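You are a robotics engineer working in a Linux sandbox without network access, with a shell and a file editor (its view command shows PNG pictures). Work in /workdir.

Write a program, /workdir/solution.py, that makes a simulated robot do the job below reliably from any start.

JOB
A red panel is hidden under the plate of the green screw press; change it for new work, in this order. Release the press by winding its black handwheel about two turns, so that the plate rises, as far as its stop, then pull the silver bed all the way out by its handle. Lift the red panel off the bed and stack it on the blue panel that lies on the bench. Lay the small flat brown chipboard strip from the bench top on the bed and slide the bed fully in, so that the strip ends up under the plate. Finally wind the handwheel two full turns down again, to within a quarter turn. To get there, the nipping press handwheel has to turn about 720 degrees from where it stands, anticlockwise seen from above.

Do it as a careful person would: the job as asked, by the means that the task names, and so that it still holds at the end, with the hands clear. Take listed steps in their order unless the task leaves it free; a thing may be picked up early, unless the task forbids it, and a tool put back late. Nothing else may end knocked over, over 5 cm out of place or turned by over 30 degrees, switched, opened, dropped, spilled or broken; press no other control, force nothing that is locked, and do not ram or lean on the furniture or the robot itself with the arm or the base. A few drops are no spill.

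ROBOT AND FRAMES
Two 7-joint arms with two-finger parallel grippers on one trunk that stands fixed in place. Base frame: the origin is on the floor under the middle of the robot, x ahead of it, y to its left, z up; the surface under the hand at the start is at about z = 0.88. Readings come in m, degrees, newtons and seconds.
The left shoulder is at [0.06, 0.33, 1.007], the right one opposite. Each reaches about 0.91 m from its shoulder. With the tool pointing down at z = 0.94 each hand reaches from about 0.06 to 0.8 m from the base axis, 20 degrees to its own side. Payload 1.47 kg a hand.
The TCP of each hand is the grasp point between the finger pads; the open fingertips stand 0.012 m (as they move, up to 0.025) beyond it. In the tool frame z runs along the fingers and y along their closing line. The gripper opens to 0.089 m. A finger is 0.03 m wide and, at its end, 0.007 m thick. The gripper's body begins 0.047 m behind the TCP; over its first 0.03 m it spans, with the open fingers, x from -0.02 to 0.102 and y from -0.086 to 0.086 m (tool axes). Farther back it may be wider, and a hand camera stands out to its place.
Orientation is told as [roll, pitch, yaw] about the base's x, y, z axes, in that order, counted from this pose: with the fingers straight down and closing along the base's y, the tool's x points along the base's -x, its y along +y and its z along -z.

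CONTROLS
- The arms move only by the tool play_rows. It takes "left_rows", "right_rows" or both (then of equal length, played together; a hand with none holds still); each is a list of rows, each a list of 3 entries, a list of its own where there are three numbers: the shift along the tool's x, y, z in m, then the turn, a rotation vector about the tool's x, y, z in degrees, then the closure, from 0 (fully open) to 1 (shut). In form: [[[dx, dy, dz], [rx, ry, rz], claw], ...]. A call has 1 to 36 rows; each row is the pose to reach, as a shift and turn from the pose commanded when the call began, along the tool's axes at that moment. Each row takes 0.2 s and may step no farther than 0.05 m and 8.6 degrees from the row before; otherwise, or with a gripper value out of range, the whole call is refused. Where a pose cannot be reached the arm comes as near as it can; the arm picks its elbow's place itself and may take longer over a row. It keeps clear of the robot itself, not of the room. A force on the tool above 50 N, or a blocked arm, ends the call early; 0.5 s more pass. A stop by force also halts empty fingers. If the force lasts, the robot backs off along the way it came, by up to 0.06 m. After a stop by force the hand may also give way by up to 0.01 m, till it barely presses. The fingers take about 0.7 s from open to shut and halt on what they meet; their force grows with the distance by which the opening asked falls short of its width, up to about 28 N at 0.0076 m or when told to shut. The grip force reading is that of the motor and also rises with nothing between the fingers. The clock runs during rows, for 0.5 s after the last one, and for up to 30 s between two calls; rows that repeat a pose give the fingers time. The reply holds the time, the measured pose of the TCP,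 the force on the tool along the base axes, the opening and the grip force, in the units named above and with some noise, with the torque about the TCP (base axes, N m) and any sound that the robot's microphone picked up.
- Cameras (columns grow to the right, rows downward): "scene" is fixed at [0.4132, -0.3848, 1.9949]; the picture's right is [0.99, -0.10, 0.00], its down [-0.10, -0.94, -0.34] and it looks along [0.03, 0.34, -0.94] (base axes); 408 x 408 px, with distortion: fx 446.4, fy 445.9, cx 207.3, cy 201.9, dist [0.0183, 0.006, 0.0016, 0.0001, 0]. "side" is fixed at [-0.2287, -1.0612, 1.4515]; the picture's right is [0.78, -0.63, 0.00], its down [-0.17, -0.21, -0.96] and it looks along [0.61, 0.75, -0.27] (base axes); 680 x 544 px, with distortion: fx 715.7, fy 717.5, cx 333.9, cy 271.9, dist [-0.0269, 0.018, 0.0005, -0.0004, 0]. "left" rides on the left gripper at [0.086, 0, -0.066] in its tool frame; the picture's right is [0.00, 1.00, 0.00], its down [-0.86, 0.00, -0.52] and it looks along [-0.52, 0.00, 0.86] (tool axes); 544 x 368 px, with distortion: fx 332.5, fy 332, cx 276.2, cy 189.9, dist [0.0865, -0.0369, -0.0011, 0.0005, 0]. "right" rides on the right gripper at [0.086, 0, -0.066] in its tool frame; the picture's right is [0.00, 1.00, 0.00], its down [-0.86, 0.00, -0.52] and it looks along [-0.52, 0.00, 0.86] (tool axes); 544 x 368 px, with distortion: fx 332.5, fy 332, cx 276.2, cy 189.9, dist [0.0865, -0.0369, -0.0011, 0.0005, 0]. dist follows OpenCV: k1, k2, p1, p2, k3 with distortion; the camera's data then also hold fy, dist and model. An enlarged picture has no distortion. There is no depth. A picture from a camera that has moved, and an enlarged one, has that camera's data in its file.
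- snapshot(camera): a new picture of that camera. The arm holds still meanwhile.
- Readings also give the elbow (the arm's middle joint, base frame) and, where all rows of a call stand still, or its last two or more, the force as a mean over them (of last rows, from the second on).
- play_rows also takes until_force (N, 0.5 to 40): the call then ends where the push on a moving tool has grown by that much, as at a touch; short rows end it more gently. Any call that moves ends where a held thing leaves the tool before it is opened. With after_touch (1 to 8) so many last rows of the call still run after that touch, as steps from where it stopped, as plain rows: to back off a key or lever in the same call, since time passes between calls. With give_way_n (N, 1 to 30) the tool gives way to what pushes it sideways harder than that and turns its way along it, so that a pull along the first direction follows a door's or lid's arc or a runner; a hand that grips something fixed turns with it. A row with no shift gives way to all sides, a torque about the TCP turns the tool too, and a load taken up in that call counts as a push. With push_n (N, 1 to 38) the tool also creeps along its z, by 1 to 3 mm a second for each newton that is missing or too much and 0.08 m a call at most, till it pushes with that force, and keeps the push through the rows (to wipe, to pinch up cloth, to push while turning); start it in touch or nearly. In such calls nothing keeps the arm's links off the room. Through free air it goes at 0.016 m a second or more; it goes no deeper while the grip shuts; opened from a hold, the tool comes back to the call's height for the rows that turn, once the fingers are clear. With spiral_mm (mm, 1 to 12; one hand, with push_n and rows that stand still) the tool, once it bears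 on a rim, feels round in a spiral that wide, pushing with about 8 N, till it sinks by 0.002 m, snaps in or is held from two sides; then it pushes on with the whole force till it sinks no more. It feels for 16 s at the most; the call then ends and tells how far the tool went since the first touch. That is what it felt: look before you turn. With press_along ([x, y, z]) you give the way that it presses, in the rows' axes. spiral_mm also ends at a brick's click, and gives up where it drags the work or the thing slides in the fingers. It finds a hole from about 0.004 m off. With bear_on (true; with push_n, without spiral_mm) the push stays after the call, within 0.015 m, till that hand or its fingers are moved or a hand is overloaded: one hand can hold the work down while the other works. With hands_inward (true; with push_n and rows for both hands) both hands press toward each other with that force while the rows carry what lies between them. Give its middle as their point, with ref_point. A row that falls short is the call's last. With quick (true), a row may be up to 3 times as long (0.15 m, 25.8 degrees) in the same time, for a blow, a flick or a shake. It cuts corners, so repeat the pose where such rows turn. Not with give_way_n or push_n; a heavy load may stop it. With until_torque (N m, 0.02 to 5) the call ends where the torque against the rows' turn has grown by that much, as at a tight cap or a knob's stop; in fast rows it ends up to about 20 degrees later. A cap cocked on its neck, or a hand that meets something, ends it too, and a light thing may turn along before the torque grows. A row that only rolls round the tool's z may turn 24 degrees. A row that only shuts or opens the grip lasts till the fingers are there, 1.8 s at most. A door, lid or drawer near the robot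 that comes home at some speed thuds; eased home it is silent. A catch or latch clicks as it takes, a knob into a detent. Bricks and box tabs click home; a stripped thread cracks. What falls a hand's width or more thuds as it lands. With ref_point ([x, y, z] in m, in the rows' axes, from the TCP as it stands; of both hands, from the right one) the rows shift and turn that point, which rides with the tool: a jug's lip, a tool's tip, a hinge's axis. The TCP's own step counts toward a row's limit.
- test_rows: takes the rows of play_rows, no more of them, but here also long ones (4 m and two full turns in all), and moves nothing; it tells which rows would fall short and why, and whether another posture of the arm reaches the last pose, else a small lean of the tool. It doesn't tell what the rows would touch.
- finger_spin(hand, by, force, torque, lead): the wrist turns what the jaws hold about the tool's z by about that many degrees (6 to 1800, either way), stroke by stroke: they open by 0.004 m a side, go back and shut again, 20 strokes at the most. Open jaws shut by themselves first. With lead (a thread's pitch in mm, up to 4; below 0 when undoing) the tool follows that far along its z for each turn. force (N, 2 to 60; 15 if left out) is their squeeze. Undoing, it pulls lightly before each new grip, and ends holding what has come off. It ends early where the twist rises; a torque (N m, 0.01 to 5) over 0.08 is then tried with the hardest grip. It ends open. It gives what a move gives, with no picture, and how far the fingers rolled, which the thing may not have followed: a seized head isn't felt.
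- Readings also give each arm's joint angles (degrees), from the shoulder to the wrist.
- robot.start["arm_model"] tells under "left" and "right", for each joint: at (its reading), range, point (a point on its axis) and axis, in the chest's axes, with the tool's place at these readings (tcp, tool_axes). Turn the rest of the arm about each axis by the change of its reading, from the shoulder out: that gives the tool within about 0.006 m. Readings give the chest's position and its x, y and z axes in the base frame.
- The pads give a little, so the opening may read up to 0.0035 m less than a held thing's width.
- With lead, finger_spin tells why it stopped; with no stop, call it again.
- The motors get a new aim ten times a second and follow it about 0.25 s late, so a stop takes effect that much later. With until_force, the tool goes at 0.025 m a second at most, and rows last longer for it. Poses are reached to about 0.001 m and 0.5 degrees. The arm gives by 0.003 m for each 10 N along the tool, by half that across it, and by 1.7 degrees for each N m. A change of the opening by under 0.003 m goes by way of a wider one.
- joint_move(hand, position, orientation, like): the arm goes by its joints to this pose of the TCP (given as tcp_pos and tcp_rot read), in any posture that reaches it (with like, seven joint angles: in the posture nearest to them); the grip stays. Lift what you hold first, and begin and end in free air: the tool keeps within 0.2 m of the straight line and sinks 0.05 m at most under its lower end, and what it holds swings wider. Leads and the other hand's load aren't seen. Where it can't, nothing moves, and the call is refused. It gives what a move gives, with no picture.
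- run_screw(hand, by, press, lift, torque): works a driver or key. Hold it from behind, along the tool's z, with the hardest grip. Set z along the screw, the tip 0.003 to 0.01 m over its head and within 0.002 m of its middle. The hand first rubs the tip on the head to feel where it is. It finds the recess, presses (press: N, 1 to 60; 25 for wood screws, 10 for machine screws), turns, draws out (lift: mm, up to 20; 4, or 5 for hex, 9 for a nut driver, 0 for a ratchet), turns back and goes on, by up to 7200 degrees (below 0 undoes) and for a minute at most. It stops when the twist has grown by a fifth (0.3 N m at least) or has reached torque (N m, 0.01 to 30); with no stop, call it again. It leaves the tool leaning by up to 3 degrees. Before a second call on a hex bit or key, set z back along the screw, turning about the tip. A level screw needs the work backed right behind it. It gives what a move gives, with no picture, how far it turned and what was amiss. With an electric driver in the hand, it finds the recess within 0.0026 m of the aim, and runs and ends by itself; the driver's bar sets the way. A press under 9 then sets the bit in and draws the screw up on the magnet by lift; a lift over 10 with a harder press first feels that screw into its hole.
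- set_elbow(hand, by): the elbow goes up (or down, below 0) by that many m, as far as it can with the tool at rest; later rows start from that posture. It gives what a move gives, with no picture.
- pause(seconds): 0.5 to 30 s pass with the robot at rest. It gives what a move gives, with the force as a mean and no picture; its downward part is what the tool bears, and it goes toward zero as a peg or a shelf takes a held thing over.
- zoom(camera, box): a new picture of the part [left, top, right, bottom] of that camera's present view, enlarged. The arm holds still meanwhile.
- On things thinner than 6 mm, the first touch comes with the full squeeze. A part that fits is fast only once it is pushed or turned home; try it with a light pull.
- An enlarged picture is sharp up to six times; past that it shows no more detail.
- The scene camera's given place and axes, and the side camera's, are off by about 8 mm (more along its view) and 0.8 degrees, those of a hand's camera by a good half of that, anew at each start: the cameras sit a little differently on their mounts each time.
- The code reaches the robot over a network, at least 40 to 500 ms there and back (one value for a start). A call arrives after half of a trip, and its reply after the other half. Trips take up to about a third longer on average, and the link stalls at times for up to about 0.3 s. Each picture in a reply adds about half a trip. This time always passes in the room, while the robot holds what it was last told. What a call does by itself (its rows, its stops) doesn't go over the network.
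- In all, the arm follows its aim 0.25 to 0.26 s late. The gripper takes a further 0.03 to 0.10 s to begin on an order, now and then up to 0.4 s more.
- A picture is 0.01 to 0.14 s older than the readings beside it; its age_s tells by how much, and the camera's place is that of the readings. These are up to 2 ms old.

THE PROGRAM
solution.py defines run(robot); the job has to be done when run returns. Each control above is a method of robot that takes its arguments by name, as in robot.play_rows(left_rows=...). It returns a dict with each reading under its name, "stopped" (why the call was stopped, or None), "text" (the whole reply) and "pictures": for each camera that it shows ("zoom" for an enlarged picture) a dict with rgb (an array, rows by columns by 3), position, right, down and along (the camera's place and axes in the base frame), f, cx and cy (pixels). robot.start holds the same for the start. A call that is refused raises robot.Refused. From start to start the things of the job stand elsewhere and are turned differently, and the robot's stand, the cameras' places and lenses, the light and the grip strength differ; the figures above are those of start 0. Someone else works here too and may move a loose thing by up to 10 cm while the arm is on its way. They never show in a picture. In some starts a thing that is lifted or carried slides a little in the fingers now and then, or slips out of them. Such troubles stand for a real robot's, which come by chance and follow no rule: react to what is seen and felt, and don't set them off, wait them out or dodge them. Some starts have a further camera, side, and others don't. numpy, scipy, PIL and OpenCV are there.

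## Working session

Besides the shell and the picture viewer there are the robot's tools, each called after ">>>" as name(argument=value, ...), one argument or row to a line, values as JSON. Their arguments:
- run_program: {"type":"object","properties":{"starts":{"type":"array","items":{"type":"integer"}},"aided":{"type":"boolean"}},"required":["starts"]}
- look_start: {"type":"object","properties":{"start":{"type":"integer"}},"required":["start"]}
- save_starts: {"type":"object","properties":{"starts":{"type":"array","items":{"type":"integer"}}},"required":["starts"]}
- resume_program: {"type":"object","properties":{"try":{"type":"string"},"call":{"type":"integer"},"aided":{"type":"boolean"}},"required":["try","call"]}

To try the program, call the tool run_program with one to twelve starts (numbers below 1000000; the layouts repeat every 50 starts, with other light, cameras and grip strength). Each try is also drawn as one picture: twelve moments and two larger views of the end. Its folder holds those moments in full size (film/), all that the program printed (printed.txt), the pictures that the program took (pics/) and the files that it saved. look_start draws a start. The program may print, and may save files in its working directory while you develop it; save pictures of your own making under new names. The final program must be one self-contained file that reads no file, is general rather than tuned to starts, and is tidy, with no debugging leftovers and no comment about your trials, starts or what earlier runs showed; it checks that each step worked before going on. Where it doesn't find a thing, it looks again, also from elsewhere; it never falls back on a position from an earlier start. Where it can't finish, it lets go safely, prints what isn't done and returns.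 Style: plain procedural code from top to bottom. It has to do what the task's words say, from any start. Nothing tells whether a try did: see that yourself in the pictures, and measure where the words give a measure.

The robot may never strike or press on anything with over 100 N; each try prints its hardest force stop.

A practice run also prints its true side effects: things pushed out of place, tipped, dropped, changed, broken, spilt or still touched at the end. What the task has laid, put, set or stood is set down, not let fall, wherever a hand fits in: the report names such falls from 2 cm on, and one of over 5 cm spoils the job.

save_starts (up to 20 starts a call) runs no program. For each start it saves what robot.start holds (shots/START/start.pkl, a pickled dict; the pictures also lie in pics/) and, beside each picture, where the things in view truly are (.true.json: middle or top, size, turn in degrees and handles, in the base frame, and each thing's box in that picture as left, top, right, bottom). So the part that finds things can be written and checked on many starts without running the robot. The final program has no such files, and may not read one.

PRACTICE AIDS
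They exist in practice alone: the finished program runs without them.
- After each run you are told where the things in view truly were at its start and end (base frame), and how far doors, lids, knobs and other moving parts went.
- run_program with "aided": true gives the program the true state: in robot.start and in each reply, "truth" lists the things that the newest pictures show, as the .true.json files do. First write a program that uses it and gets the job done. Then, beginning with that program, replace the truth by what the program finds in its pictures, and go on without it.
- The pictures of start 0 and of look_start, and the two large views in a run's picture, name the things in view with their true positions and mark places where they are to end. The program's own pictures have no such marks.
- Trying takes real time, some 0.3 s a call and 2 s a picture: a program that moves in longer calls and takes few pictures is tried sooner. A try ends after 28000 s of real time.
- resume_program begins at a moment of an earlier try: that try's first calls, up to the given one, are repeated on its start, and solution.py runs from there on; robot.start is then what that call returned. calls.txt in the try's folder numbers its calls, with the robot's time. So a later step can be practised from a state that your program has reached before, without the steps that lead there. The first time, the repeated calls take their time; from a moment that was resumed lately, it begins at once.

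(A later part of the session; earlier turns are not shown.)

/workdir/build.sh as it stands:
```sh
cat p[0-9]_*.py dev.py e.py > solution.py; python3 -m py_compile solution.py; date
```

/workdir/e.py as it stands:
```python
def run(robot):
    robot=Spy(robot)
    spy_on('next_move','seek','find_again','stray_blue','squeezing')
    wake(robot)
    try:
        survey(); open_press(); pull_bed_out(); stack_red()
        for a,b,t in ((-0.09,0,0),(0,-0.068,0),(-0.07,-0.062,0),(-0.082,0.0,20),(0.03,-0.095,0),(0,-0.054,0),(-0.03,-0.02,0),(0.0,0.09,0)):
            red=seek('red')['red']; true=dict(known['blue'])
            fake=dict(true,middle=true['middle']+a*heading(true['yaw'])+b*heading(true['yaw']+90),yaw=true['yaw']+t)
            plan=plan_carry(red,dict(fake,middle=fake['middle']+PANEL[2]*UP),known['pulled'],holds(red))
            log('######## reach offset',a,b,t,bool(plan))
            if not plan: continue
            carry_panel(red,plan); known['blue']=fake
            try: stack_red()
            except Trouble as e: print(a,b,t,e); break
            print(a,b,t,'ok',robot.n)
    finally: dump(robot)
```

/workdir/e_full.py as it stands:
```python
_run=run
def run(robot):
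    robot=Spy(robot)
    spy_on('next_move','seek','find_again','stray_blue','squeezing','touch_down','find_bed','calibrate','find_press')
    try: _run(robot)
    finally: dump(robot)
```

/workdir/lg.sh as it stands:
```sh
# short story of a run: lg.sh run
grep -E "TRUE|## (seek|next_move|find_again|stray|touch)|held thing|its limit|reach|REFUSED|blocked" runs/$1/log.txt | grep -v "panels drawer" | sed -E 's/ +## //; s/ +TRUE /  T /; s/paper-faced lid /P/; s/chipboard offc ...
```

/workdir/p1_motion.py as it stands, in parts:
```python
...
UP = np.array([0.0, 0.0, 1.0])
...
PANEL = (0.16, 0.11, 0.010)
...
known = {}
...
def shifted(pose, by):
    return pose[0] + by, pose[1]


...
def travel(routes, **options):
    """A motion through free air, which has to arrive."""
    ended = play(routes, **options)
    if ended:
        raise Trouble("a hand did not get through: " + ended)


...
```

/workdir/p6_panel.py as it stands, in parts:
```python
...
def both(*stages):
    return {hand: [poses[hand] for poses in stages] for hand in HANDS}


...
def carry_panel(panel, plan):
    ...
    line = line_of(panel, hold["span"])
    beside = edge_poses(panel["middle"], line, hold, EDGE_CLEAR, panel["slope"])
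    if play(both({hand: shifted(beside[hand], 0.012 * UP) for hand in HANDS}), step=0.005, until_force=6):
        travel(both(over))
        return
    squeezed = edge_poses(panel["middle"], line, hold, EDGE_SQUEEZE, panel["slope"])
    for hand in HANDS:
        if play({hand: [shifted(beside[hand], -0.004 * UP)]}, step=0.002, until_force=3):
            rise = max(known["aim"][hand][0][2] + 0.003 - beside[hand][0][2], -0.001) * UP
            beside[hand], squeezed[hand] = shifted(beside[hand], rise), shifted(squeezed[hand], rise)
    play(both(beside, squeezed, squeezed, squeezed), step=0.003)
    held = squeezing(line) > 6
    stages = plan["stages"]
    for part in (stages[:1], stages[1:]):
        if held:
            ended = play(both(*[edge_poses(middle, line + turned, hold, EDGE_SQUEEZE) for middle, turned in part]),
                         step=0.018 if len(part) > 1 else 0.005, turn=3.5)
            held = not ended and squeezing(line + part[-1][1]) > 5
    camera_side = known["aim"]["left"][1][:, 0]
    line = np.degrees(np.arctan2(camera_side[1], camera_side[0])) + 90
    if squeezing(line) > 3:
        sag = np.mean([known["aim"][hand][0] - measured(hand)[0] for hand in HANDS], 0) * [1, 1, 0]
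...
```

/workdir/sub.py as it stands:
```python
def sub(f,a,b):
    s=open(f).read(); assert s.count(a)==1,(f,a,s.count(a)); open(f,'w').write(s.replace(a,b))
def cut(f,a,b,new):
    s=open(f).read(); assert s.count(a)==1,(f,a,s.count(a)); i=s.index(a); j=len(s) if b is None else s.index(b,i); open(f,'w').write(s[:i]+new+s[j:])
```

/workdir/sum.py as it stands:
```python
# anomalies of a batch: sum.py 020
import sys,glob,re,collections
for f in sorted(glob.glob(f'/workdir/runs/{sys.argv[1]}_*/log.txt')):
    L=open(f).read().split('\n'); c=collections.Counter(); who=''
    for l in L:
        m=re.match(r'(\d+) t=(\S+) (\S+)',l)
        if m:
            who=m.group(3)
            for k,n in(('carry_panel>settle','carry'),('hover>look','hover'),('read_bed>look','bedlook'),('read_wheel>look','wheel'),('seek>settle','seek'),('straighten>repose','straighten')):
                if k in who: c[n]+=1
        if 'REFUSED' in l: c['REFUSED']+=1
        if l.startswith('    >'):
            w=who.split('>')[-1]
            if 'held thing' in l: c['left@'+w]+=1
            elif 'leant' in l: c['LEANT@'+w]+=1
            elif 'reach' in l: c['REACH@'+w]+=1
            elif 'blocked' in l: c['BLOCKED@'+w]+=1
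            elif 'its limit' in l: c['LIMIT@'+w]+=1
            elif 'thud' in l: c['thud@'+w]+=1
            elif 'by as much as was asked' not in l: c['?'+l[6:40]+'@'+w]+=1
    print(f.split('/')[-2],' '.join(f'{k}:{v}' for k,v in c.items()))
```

```bash
cd /workdir && sh lg.sh 023_start51 | tail -40; python3 sum.py 023; cat off.py
```

```text
  T P [0.415, -0.27, 0.895] -123.0 0
seek 9.1s -> {blue=None red={[0.415,-0.269,0.9] 57 slope=(0.000,0.000) c1.000 s1.000} strip={[0.471,0.141,0.884] -77 slope=(0.000,0.000) c0.903 s0.771}}
stray_blue 0.0s -> 0.000
stray_blue 0.1s -> 0.000
seek 7.8s -> {blue=None red={[0.415,-0.269,0.9] 57 slope=(0.000,0.000) c1.000 s1.000} strip={[0.471,0.141,0.884] -78 slope=(0.000,0.000) c0.959 s0.771}}
######## reach offset -0.082 0.0 20 True
find_again 0.3s -> {[0.415,-0.270,0.9] 57 slope=(-0.000,-0.000) c0.990 s0.955}
find_again 0.2s -> {[0.415,-0.270,0.9] 57 slope=(-0.000,-0.000) c0.990 s0.955}
find_again 0.2s -> {[0.415,-0.270,0.9] 57 slope=(-0.000,-0.000) c0.990 s0.955}
  T P [0.369, -0.339, 0.895] -104.0 6
seek 7.8s -> {blue={[0.413,-0.270,0.89] 56 slope=(0.000,0.000) c0.992 s0.642} red={[0.365,-0.341,0.89] 77 slope=(0.000,0.000) c0.990 s0.776} strip={[0.471,0.141,0.884] -7
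stray_blue 0.0s -> 0.000
stray_blue 0.1s -> 0.000
next_move 1.1s -> {hold={span=0.160 left=20 right=20} goal={[0.413,-0.270,0.9] 56 slope=(0.000,0.000) c0.992 s0.642}}
find_again 0.2s -> {[0.368,-0.339,0.899] 76 slope=(0.055,0.085) c0.996 s0.955}
find_again 0.2s -> {[0.368,-0.339,0.898] 76 slope=(0.052,0.078) c0.993 s0.955}
find_again 0.3s -> {[0.369,-0.328,0.9] 78 slope=(-0.000,-0.000) c0.491 s0.955}
  T P [0.415, -0.271, 0.895] -123.0 0
  T P [0.417, -0.272, 0.885] -123.0 0
seek 7.9s -> {blue=None red={[0.415,-0.269,0.9] 56 slope=(0.000,0.000) c1.000 s1.000} strip={[0.471,0.141,0.884] -77 slope=(0.000,0.000) c0.920 s0.792}}
stray_blue 0.1s -> 0.000
stray_blue 0.1s -> 0.000
seek 8.3s -> {blue=None red={[0.415,-0.269,0.9] 56 slope=(0.000,0.000) c1.000 s1.000} strip={[0.471,0.141,0.884] -78 slope=(0.000,0.000) c0.941 s0.771}}
######## reach offset 0.03 -0.095 0 True
find_again 0.3s -> {[0.415,-0.271,0.9] 56 slope=(-0.000,-0.000) c0.989 s0.843}
find_again 0.3s -> {[0.415,-0.271,0.9] 56 slope=(-0.000,-0.000) c0.989 s0.843}
find_again 0.3s -> {[0.415,-0.271,0.9] 56 slope=(-0.000,-0.000) c0.989 s0.843}
  T P [0.509, -0.298, 0.891] -123.0 6
seek 5.9s -> {blue={[0.417,-0.270,0.89] 56 slope=(0.000,0.000) c0.998 s0.709} red={[0.509,-0.298,0.89] 56 slope=(0.000,0.000) c0.974 s1.000} strip={[0.471,0.141,0.884] -7
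stray_blue 0.0s -> 0.000
stray_blue 0.1s -> 0.000
next_move 1.2s -> {hold={span=0.110 left=20 right=20} goal={[0.417,-0.270,0.9] 56 slope=(0.000,0.000) c0.998 s0.709}}
find_again 0.3s -> {[0.510,-0.299,0.895] 57 slope=(-0.091,0.059) c0.999 s0.925}
find_again 0.3s -> {[0.509,-0.299,0.895] 56 slope=(-0.084,0.055) c0.988 s0.925}
find_again 0.3s -> {[0.510,-0.298,0.896] 56 slope=(-0.098,0.065) c0.997 s0.910}
  T P [0.517, -0.305, 0.89] -123.0 6
  T P [0.417, -0.271, 0.885] -123.0 0
seek 6.0s -> {blue={[0.417,-0.270,0.89] 56 slope=(0.000,0.000) c0.997 s0.731} red={[0.517,-0.304,0.89] 57 slope=(0.000,0.000) c0.916 s1.000} strip={[0.471,0.141,0.884] -7
stray_blue 0.1s -> 0.000
stray_blue 0.1s -> 0.000
023_start51 straighten:2 wheel:14 left@wind:4 seek:19 bedlook:2 carry:11
# offline helpers
import pickle,glob,sys,time,json
import numpy as np,cv2
np.set_printoptions(precision=4,suppress=True,linewidth=160)
import os
for f in sorted(glob.glob('/workdir/p[0-9]_*.py')): exec(open(f).read())
BENCH_HEIGHT=0.88
CAM=np.array([0.086,0,-0.066])
def fake_reply(h,p,w):
    c=np.column_stack([p['right'],p['down'],p['along']])
    T=np.array([[0,1,0],[-.856,0,-.517],[-.517,0,.856]]).T
    R=c@T.T; pos=p['position']-R@CAM
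    known['reply']={h+'_tcp_pos':pos,h+'_tcp_rot':Rotation.from_matrix(R@TOOL_DOWN).as_euler('xyz',degrees=True),h+'_gripper_width':w}
def load(run,cast=(1,1,1),balance=True):
    d=pickle.load(open(f'/workdir/runs/{run}/log.pkl','rb'))
    known.clear(); known.update(mount={'left':np.zeros(6),'right':np.zeros(6)},balance={'left':np.ones(3),'right':np.ones(3)},pulled=0.0,bench=0.88,arm_model=d['start'].get('arm_model'),chest=np.array([0,0,1.007]))
    V=[]
    for h in HANDS:
        if h in d['start'].get('pictures',{}):
            known['reply']=d['start']; V.append(dict(as_view(h,d['start']['pictures'][h]),n=0,who='start',truth=d['start'].get('truth',[])))
    for n,who,c,pics,r in d['pics']:
        p=dict(list(pics.values())[0]); p['rgb']=np.minimum(cv2.imdecode(p['rgb'],1)*np.array(cast),255)
        if c in HANDS: fake_reply(c,p,r.get('w',{}).get(c,0.089))
        V.append(dict(as_view(c,p),n=n,who=who,truth=r.get('truth',[])))
        if balance and len(V)<=4: balance_white(V[-1])
    return d,V
def true_things(s):
    T={}
    for f in glob.glob(f'/workdir/shots/{s}/pics/*.true.json'):
        for t in json.load(open(f))['things']:
            if 'handwheel' in t['name']: T['press']=np.array(t['pivot'])
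            if 'offcut' in t['name']: T['strip']=(np.array(t['centre']),t['yaw']+90)
            if 'panel' in t['name'] and abs(t['centre'][2]-.885)<.002 and t['centre'][0]<.6: T['blue']=(np.array(t['centre']),t['yaw'])
    return T
def save(name,rgb):
    cv2.imwrite('/workdir/v/'+name,np.clip(np.nan_to_num(rgb),0,255).astype(np.uint8)[...,::-1])
```

View /workdir/runs/023_start51/film.png

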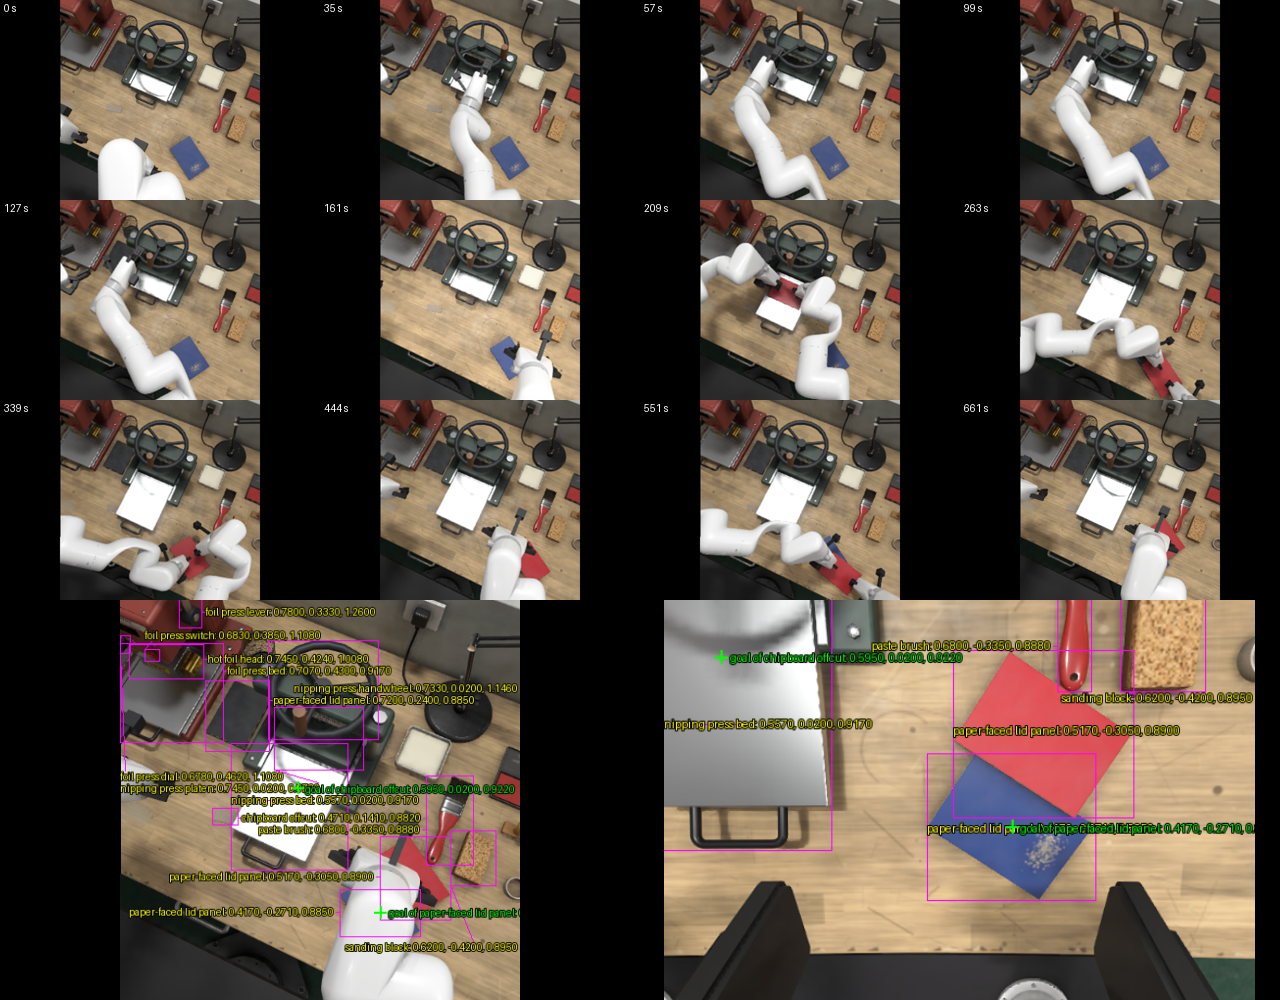

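```bash
cd /workdir && tail -42 runs/023_start51/log.txt | cut -c1-330
```

```text
291 t=618.2 seek   | l n=12 p=[0.439,0.2093,1.2096] F=[-0.9,0.7,-0.2] w=0.089 g=0.1 q=[-12,-30,22,109,8,77,8] | r n=12 p=[0.4493,-0.2147,1.2082] F=[1.3,0.4,0.4] w=0.0885 g=0.0 q=[116,52,-138,107,41,90,-18]
292 t=619.2 stack_red>seek>settle pause {'seconds': 0.5}
293 t=623.0 seek>straighten>repose joint_move {'hand': 'right'} | r n=0 p=[0.4496,-0.2145,1.2085] F=[1.1,0.2,-0.1] w=0.0885 g=0.0 q=[20,-26,0,110,-8,75,22]
294 t=None stack_red>seek>look snapshot {'camera': 'left'}
    TRUE paper-faced lid  [0.509, -0.298, 0.891] -123.0 6
295 t=None stack_red>seek>look snapshot {'camera': 'right'}
  ## seek 5.9s -> {blue={middle=[0.4174,-0.2707,0.89] yaw=56.628 slope=(0.000,0.000) clear=0.998 share=0.709} red={middle=[0.5096,-0.2981,0.89] yaw=56.956 slope=(0.000,0.000) clear=0.974 share=1.000} strip={middle=[0.4715,0.1418,0.884] yaw=-78.059 slope=(0.000,0.000) clear=0.930 share=0.771}}
  ## stray_blue 0.0s -> 0.000
  ## stray_blue 0.1s -> 0.000
  ## next_move 1.2s -> {hold={span=0.110 left=20 right=20} goal={middle=[0.4174,-0.2707,0.9] yaw=56.628 slope=(0.000,0.000) clear=0.998 share=0.709}}
296 t=635.8 stack_red>carry_panel   | l n=21 p=[0.4649,-0.2676,0.9604] F=[0.2,0.0,0.1] w=0.0298 g=0.1 q=[-89,-50,124,69,38,59,96] | r n=21 p=[0.5566,-0.3281,0.958] F=[-0.4,-0.3,0.6] w=0.0299 g=0.2 q=[18,21,-27,91,18,88,-69]
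297 t=636.9 stack_red>carry_panel>settle pause {'seconds': 0.5}
298 t=None stack_red>carry_panel>look snapshot {'camera': 'left'}
299 t=None stack_red>carry_panel>look snapshot {'camera': 'right'}
  ## find_again 0.3s -> {middle=[0.5105,-0.2991,0.8959] yaw=57.034 slope=(-0.091,0.059) clear=0.999 share=0.925}
  ## find_again 0.3s -> {middle=[0.5099,-0.2994,0.8954] yaw=56.788 slope=(-0.084,0.055) clear=0.988 share=0.925}
  ## find_again 0.3s -> {middle=[0.5109,-0.2988,0.8965] yaw=56.934 slope=(-0.098,0.065) clear=0.997 share=0.910}
300 t=641.0 stack_red>carry_panel  {'until_force': 6} | l n=7 p=[0.4636,-0.2691,0.9364] F=[0.2,-0.1,0.7] w=0.0298 g=0.1 q=[-89,-52,125,70,39,57,96] | r n=7 p=[0.5566,-0.3293,0.9241] F=[0.0,0.2,0.4] w=0.0299 g=0.0 q=[18,23,-27,94,18,83,-70]
301 t=643.1 stack_red>carry_panel  {'until_force': 3} | l n=8 p=[0.4631,-0.2699,0.9203] F=[0.0,0.4,-0.5] w=0.0298 g=0.1 q=[-88,-53,125,71,40,55,95]
302 t=644.6 stack_red>carry_panel  {'until_force': 3} | r n=8 p=[0.5571,-0.3292,0.9212] F=[-0.2,0.3,1.4] w=0.0299 g=0.1 q=[18,23,-26,94,18,83,-70]
    > stopped in row 4 (right hand): the force on the tool changed by as much as was asked; the commanded pose now lies on the row's line, as far along as the tool got
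303 t=647.1 stack_red>carry_panel   | l n=10 p=[0.473,-0.2801,0.9252] F=[-15.65,11.98,2.42] w=0.028 g=0.0 q=[-90,-55,125,68,40,55,96] | r n=10 p=[0.5464,-0.3276,0.9257] F=[15.33,-12.1,-2.09] w=0.0276 g=0.0 q=[18,22,-27,95,18,84,-70]
  ## squeezing 0.0s -> 19.446
304 t=648.3 stack_red>carry_panel   | l n=3 p=[0.473,-0.2808,0.9377] F=[-16.6,12.5,2.4] w=0.0275 g=0.1 q=[-90,-54,124,67,40,56,96] | r n=3 p=[0.5461,-0.3286,0.9376] F=[15.0,-11.3,-3.0] w=0.0276 g=0.0 q=[17,21,-27,94,18,86,-70]
  ## squeezing 0.0s -> 18.734
305 t=650.9 stack_red>carry_panel   | l n=10 p=[0.3801,-0.2512,0.937] F=[-13.4,14.3,2.3] w=0.0279 g=0.1 q=[-69,-43,118,92,36,48,98] | r n=10 p=[0.4537,-0.2986,0.9374] F=[14.2,-14.2,-2.4] w=0.0276 g=0.0 q=[23,2,-25,118,12,78,-63]
  ## squeezing 0.0s -> 19.057
  ## squeezing 0.0s -> 19.057
306 t=651.7 stack_red>carry_panel   | l n=1 p=[0.381,-0.2469,0.9371] F=[-13.9,12.2,2.6] w=0.0279 g=0.0 q=[-68,-42,117,93,36,47,98] | r n=1 p=[0.454,-0.2941,0.9376] F=[14.4,-12.5,-2.8] w=0.0276 g=0.1 q=[23,2,-25,118,12,78,-62]
307 t=653.8 stack_red>carry_panel  {'until_force': 5} | l n=14 p=[0.382,-0.2467,0.927] F=[-0.3,0.9,-0.8] w=0.0296 g=0.1 q=[-68,-43,118,94,38,45,97] | r n=14 p=[0.456,-0.2944,0.9298] F=[-0.3,-0.6,2.7] w=0.0297 g=0.1 q=[23,2,-25,119,12,76,-62]
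    > stopped in row 8 (right hand): the force on the tool changed by as much as was asked (hand on the other arm); the commanded pose now lies on the row's line, as far along as the tool got
308 t=655.2 stack_red>carry_panel>let_go_of_panel   | l n=4 p=[0.3666,-0.2367,0.9269] F=[-0.3,0.4,-0.2] w=0.0296 g=0.0 q=[-64,-41,116,98,37,44,98] | r n=4 p=[0.4704,-0.3048,0.9288] F=[0.9,-0.3,-0.4] w=0.0299 g=0.1 q=[22,5,-25,116,13,77,-64]
309 t=656.4 carry_panel>let_go_of_panel   | l n=3 p=[0.3654,-0.236,0.9724] F=[0.7,-0.4,0.4] w=0.0296 g=0.0 q=[-62,-39,112,95,34,49,99] | r n=3 p=[0.4707,-0.3049,0.975] F=[0.5,0.0,-0.4] w=0.0299 g=0.0 q=[22,3,-25,111,11,84,-62]
310 t=659.4 seek   | l n=12 p=[0.4333,0.2166,1.2004] F=[-0.8,0.0,0.2] w=0.089 g=0.0 q=[-7,-33,17,115,8,73,8] | r n=12 p=[0.4556,-0.2202,1.2101] F=[-0.3,-0.6,-1.0] w=0.0888 g=0.0 q=[17,-25,1,108,-5,76,19]
311 t=660.5 stack_red>seek>settle pause {'seconds': 0.5}
312 t=None stack_red>seek>look snapshot {'camera': 'left'}
    TRUE paper-faced lid  [0.517, -0.305, 0.89] -123.0 6
    TRUE paper-faced lid  [0.417, -0.271, 0.885] -123.0 0
313 t=None stack_red>seek>look snapshot {'camera': 'right'}
  ## seek 6.0s -> {blue={middle=[0.4171,-0.2708,0.89] yaw=56.600 slope=(0.000,0.000) clear=0.997 share=0.731} red={middle=[0.5172,-0.3045,0.89] yaw=57.211 slope=(0.000,0.000) clear=0.916 share=1.000} strip={middle=[0.4715,0.1414,0.884] yaw=-77.872 slope=(0.000,0.000) clear=0.929 share=0.771}}
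  ## stray_blue 0.1s -> 0.000
  ## stray_blue 0.1s -> 0.000
```

```bash
cd /workdir && python3 - <<'EOF'
from sub import *
sub('p6_panel.py','''            rise = max(known["aim"][hand][0][2] + 0.003 - beside[hand][0][2], -0.001) * UP
            beside[hand], squeezed[hand] = shifted(beside[hand], rise), shifted(squeezed[hand], rise)
''','''            rise = max(known["aim"][hand][0][2] + 0.003 - beside[hand][0][2], -0.001)
            if rise > PANEL[2] - 0.003:
                travel(both(over))
                return
            beside[hand], squeezed[hand] = shifted(beside[hand], rise * UP), shifted(squeezed[hand], rise * UP)
''')
EOF
wc -l v/mc_new_a.txt; grep '!' v/mc_new_a.txt; echo; head -120 v/mc_old.txt | grep '!'; sort -t' ' -k1,1n v/mc_new_a.txt | awk '{print $NF}' | tr -d s | sort -n | tail -5; pgrep -f t19 | wc -l
```

```text
120 v/mc_new_a.txt
24 [ 0.745 -0.03 ] b(-0.32,-0.40,-30) s(-0.35,0.09,26) stripl(-0.26,0.38,26) bed0.150 red(-0.29,-0.22,-45) red(-0.32,-0.40,-15) stripl(-0.15,0.00,-90) !ASKEW15 11s
105 [0.745 0.07 ] b(-0.40,-0.29,-31) s(-0.31,0.21,-1) bed0.150 red(-0.40,-0.29,-46) stripl(-0.15,0.00,-90) !ASKEW15 37s

24 [ 0.745 -0.03 ] b(-0.32,-0.40,-30) s(-0.35,0.09,26) stripl(-0.26,0.38,26) bed0.150 red(-0.29,-0.22,-45) red(-0.32,-0.40,-15) stripl(-0.15,0.00,-90) !ASKEW15 10s
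105 [0.745 0.07 ] b(-0.40,-0.29,-31) s(-0.31,0.21,-1) bed0.150 red(-0.40,-0.29,-46) stripl(-0.15,0.00,-90) !ASKEW15 108s
19
21
29
37
147
0
```

```bash
cd /workdir && cp e_full.py e.py && sh build.sh
```

```text
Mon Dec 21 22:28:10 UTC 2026
```

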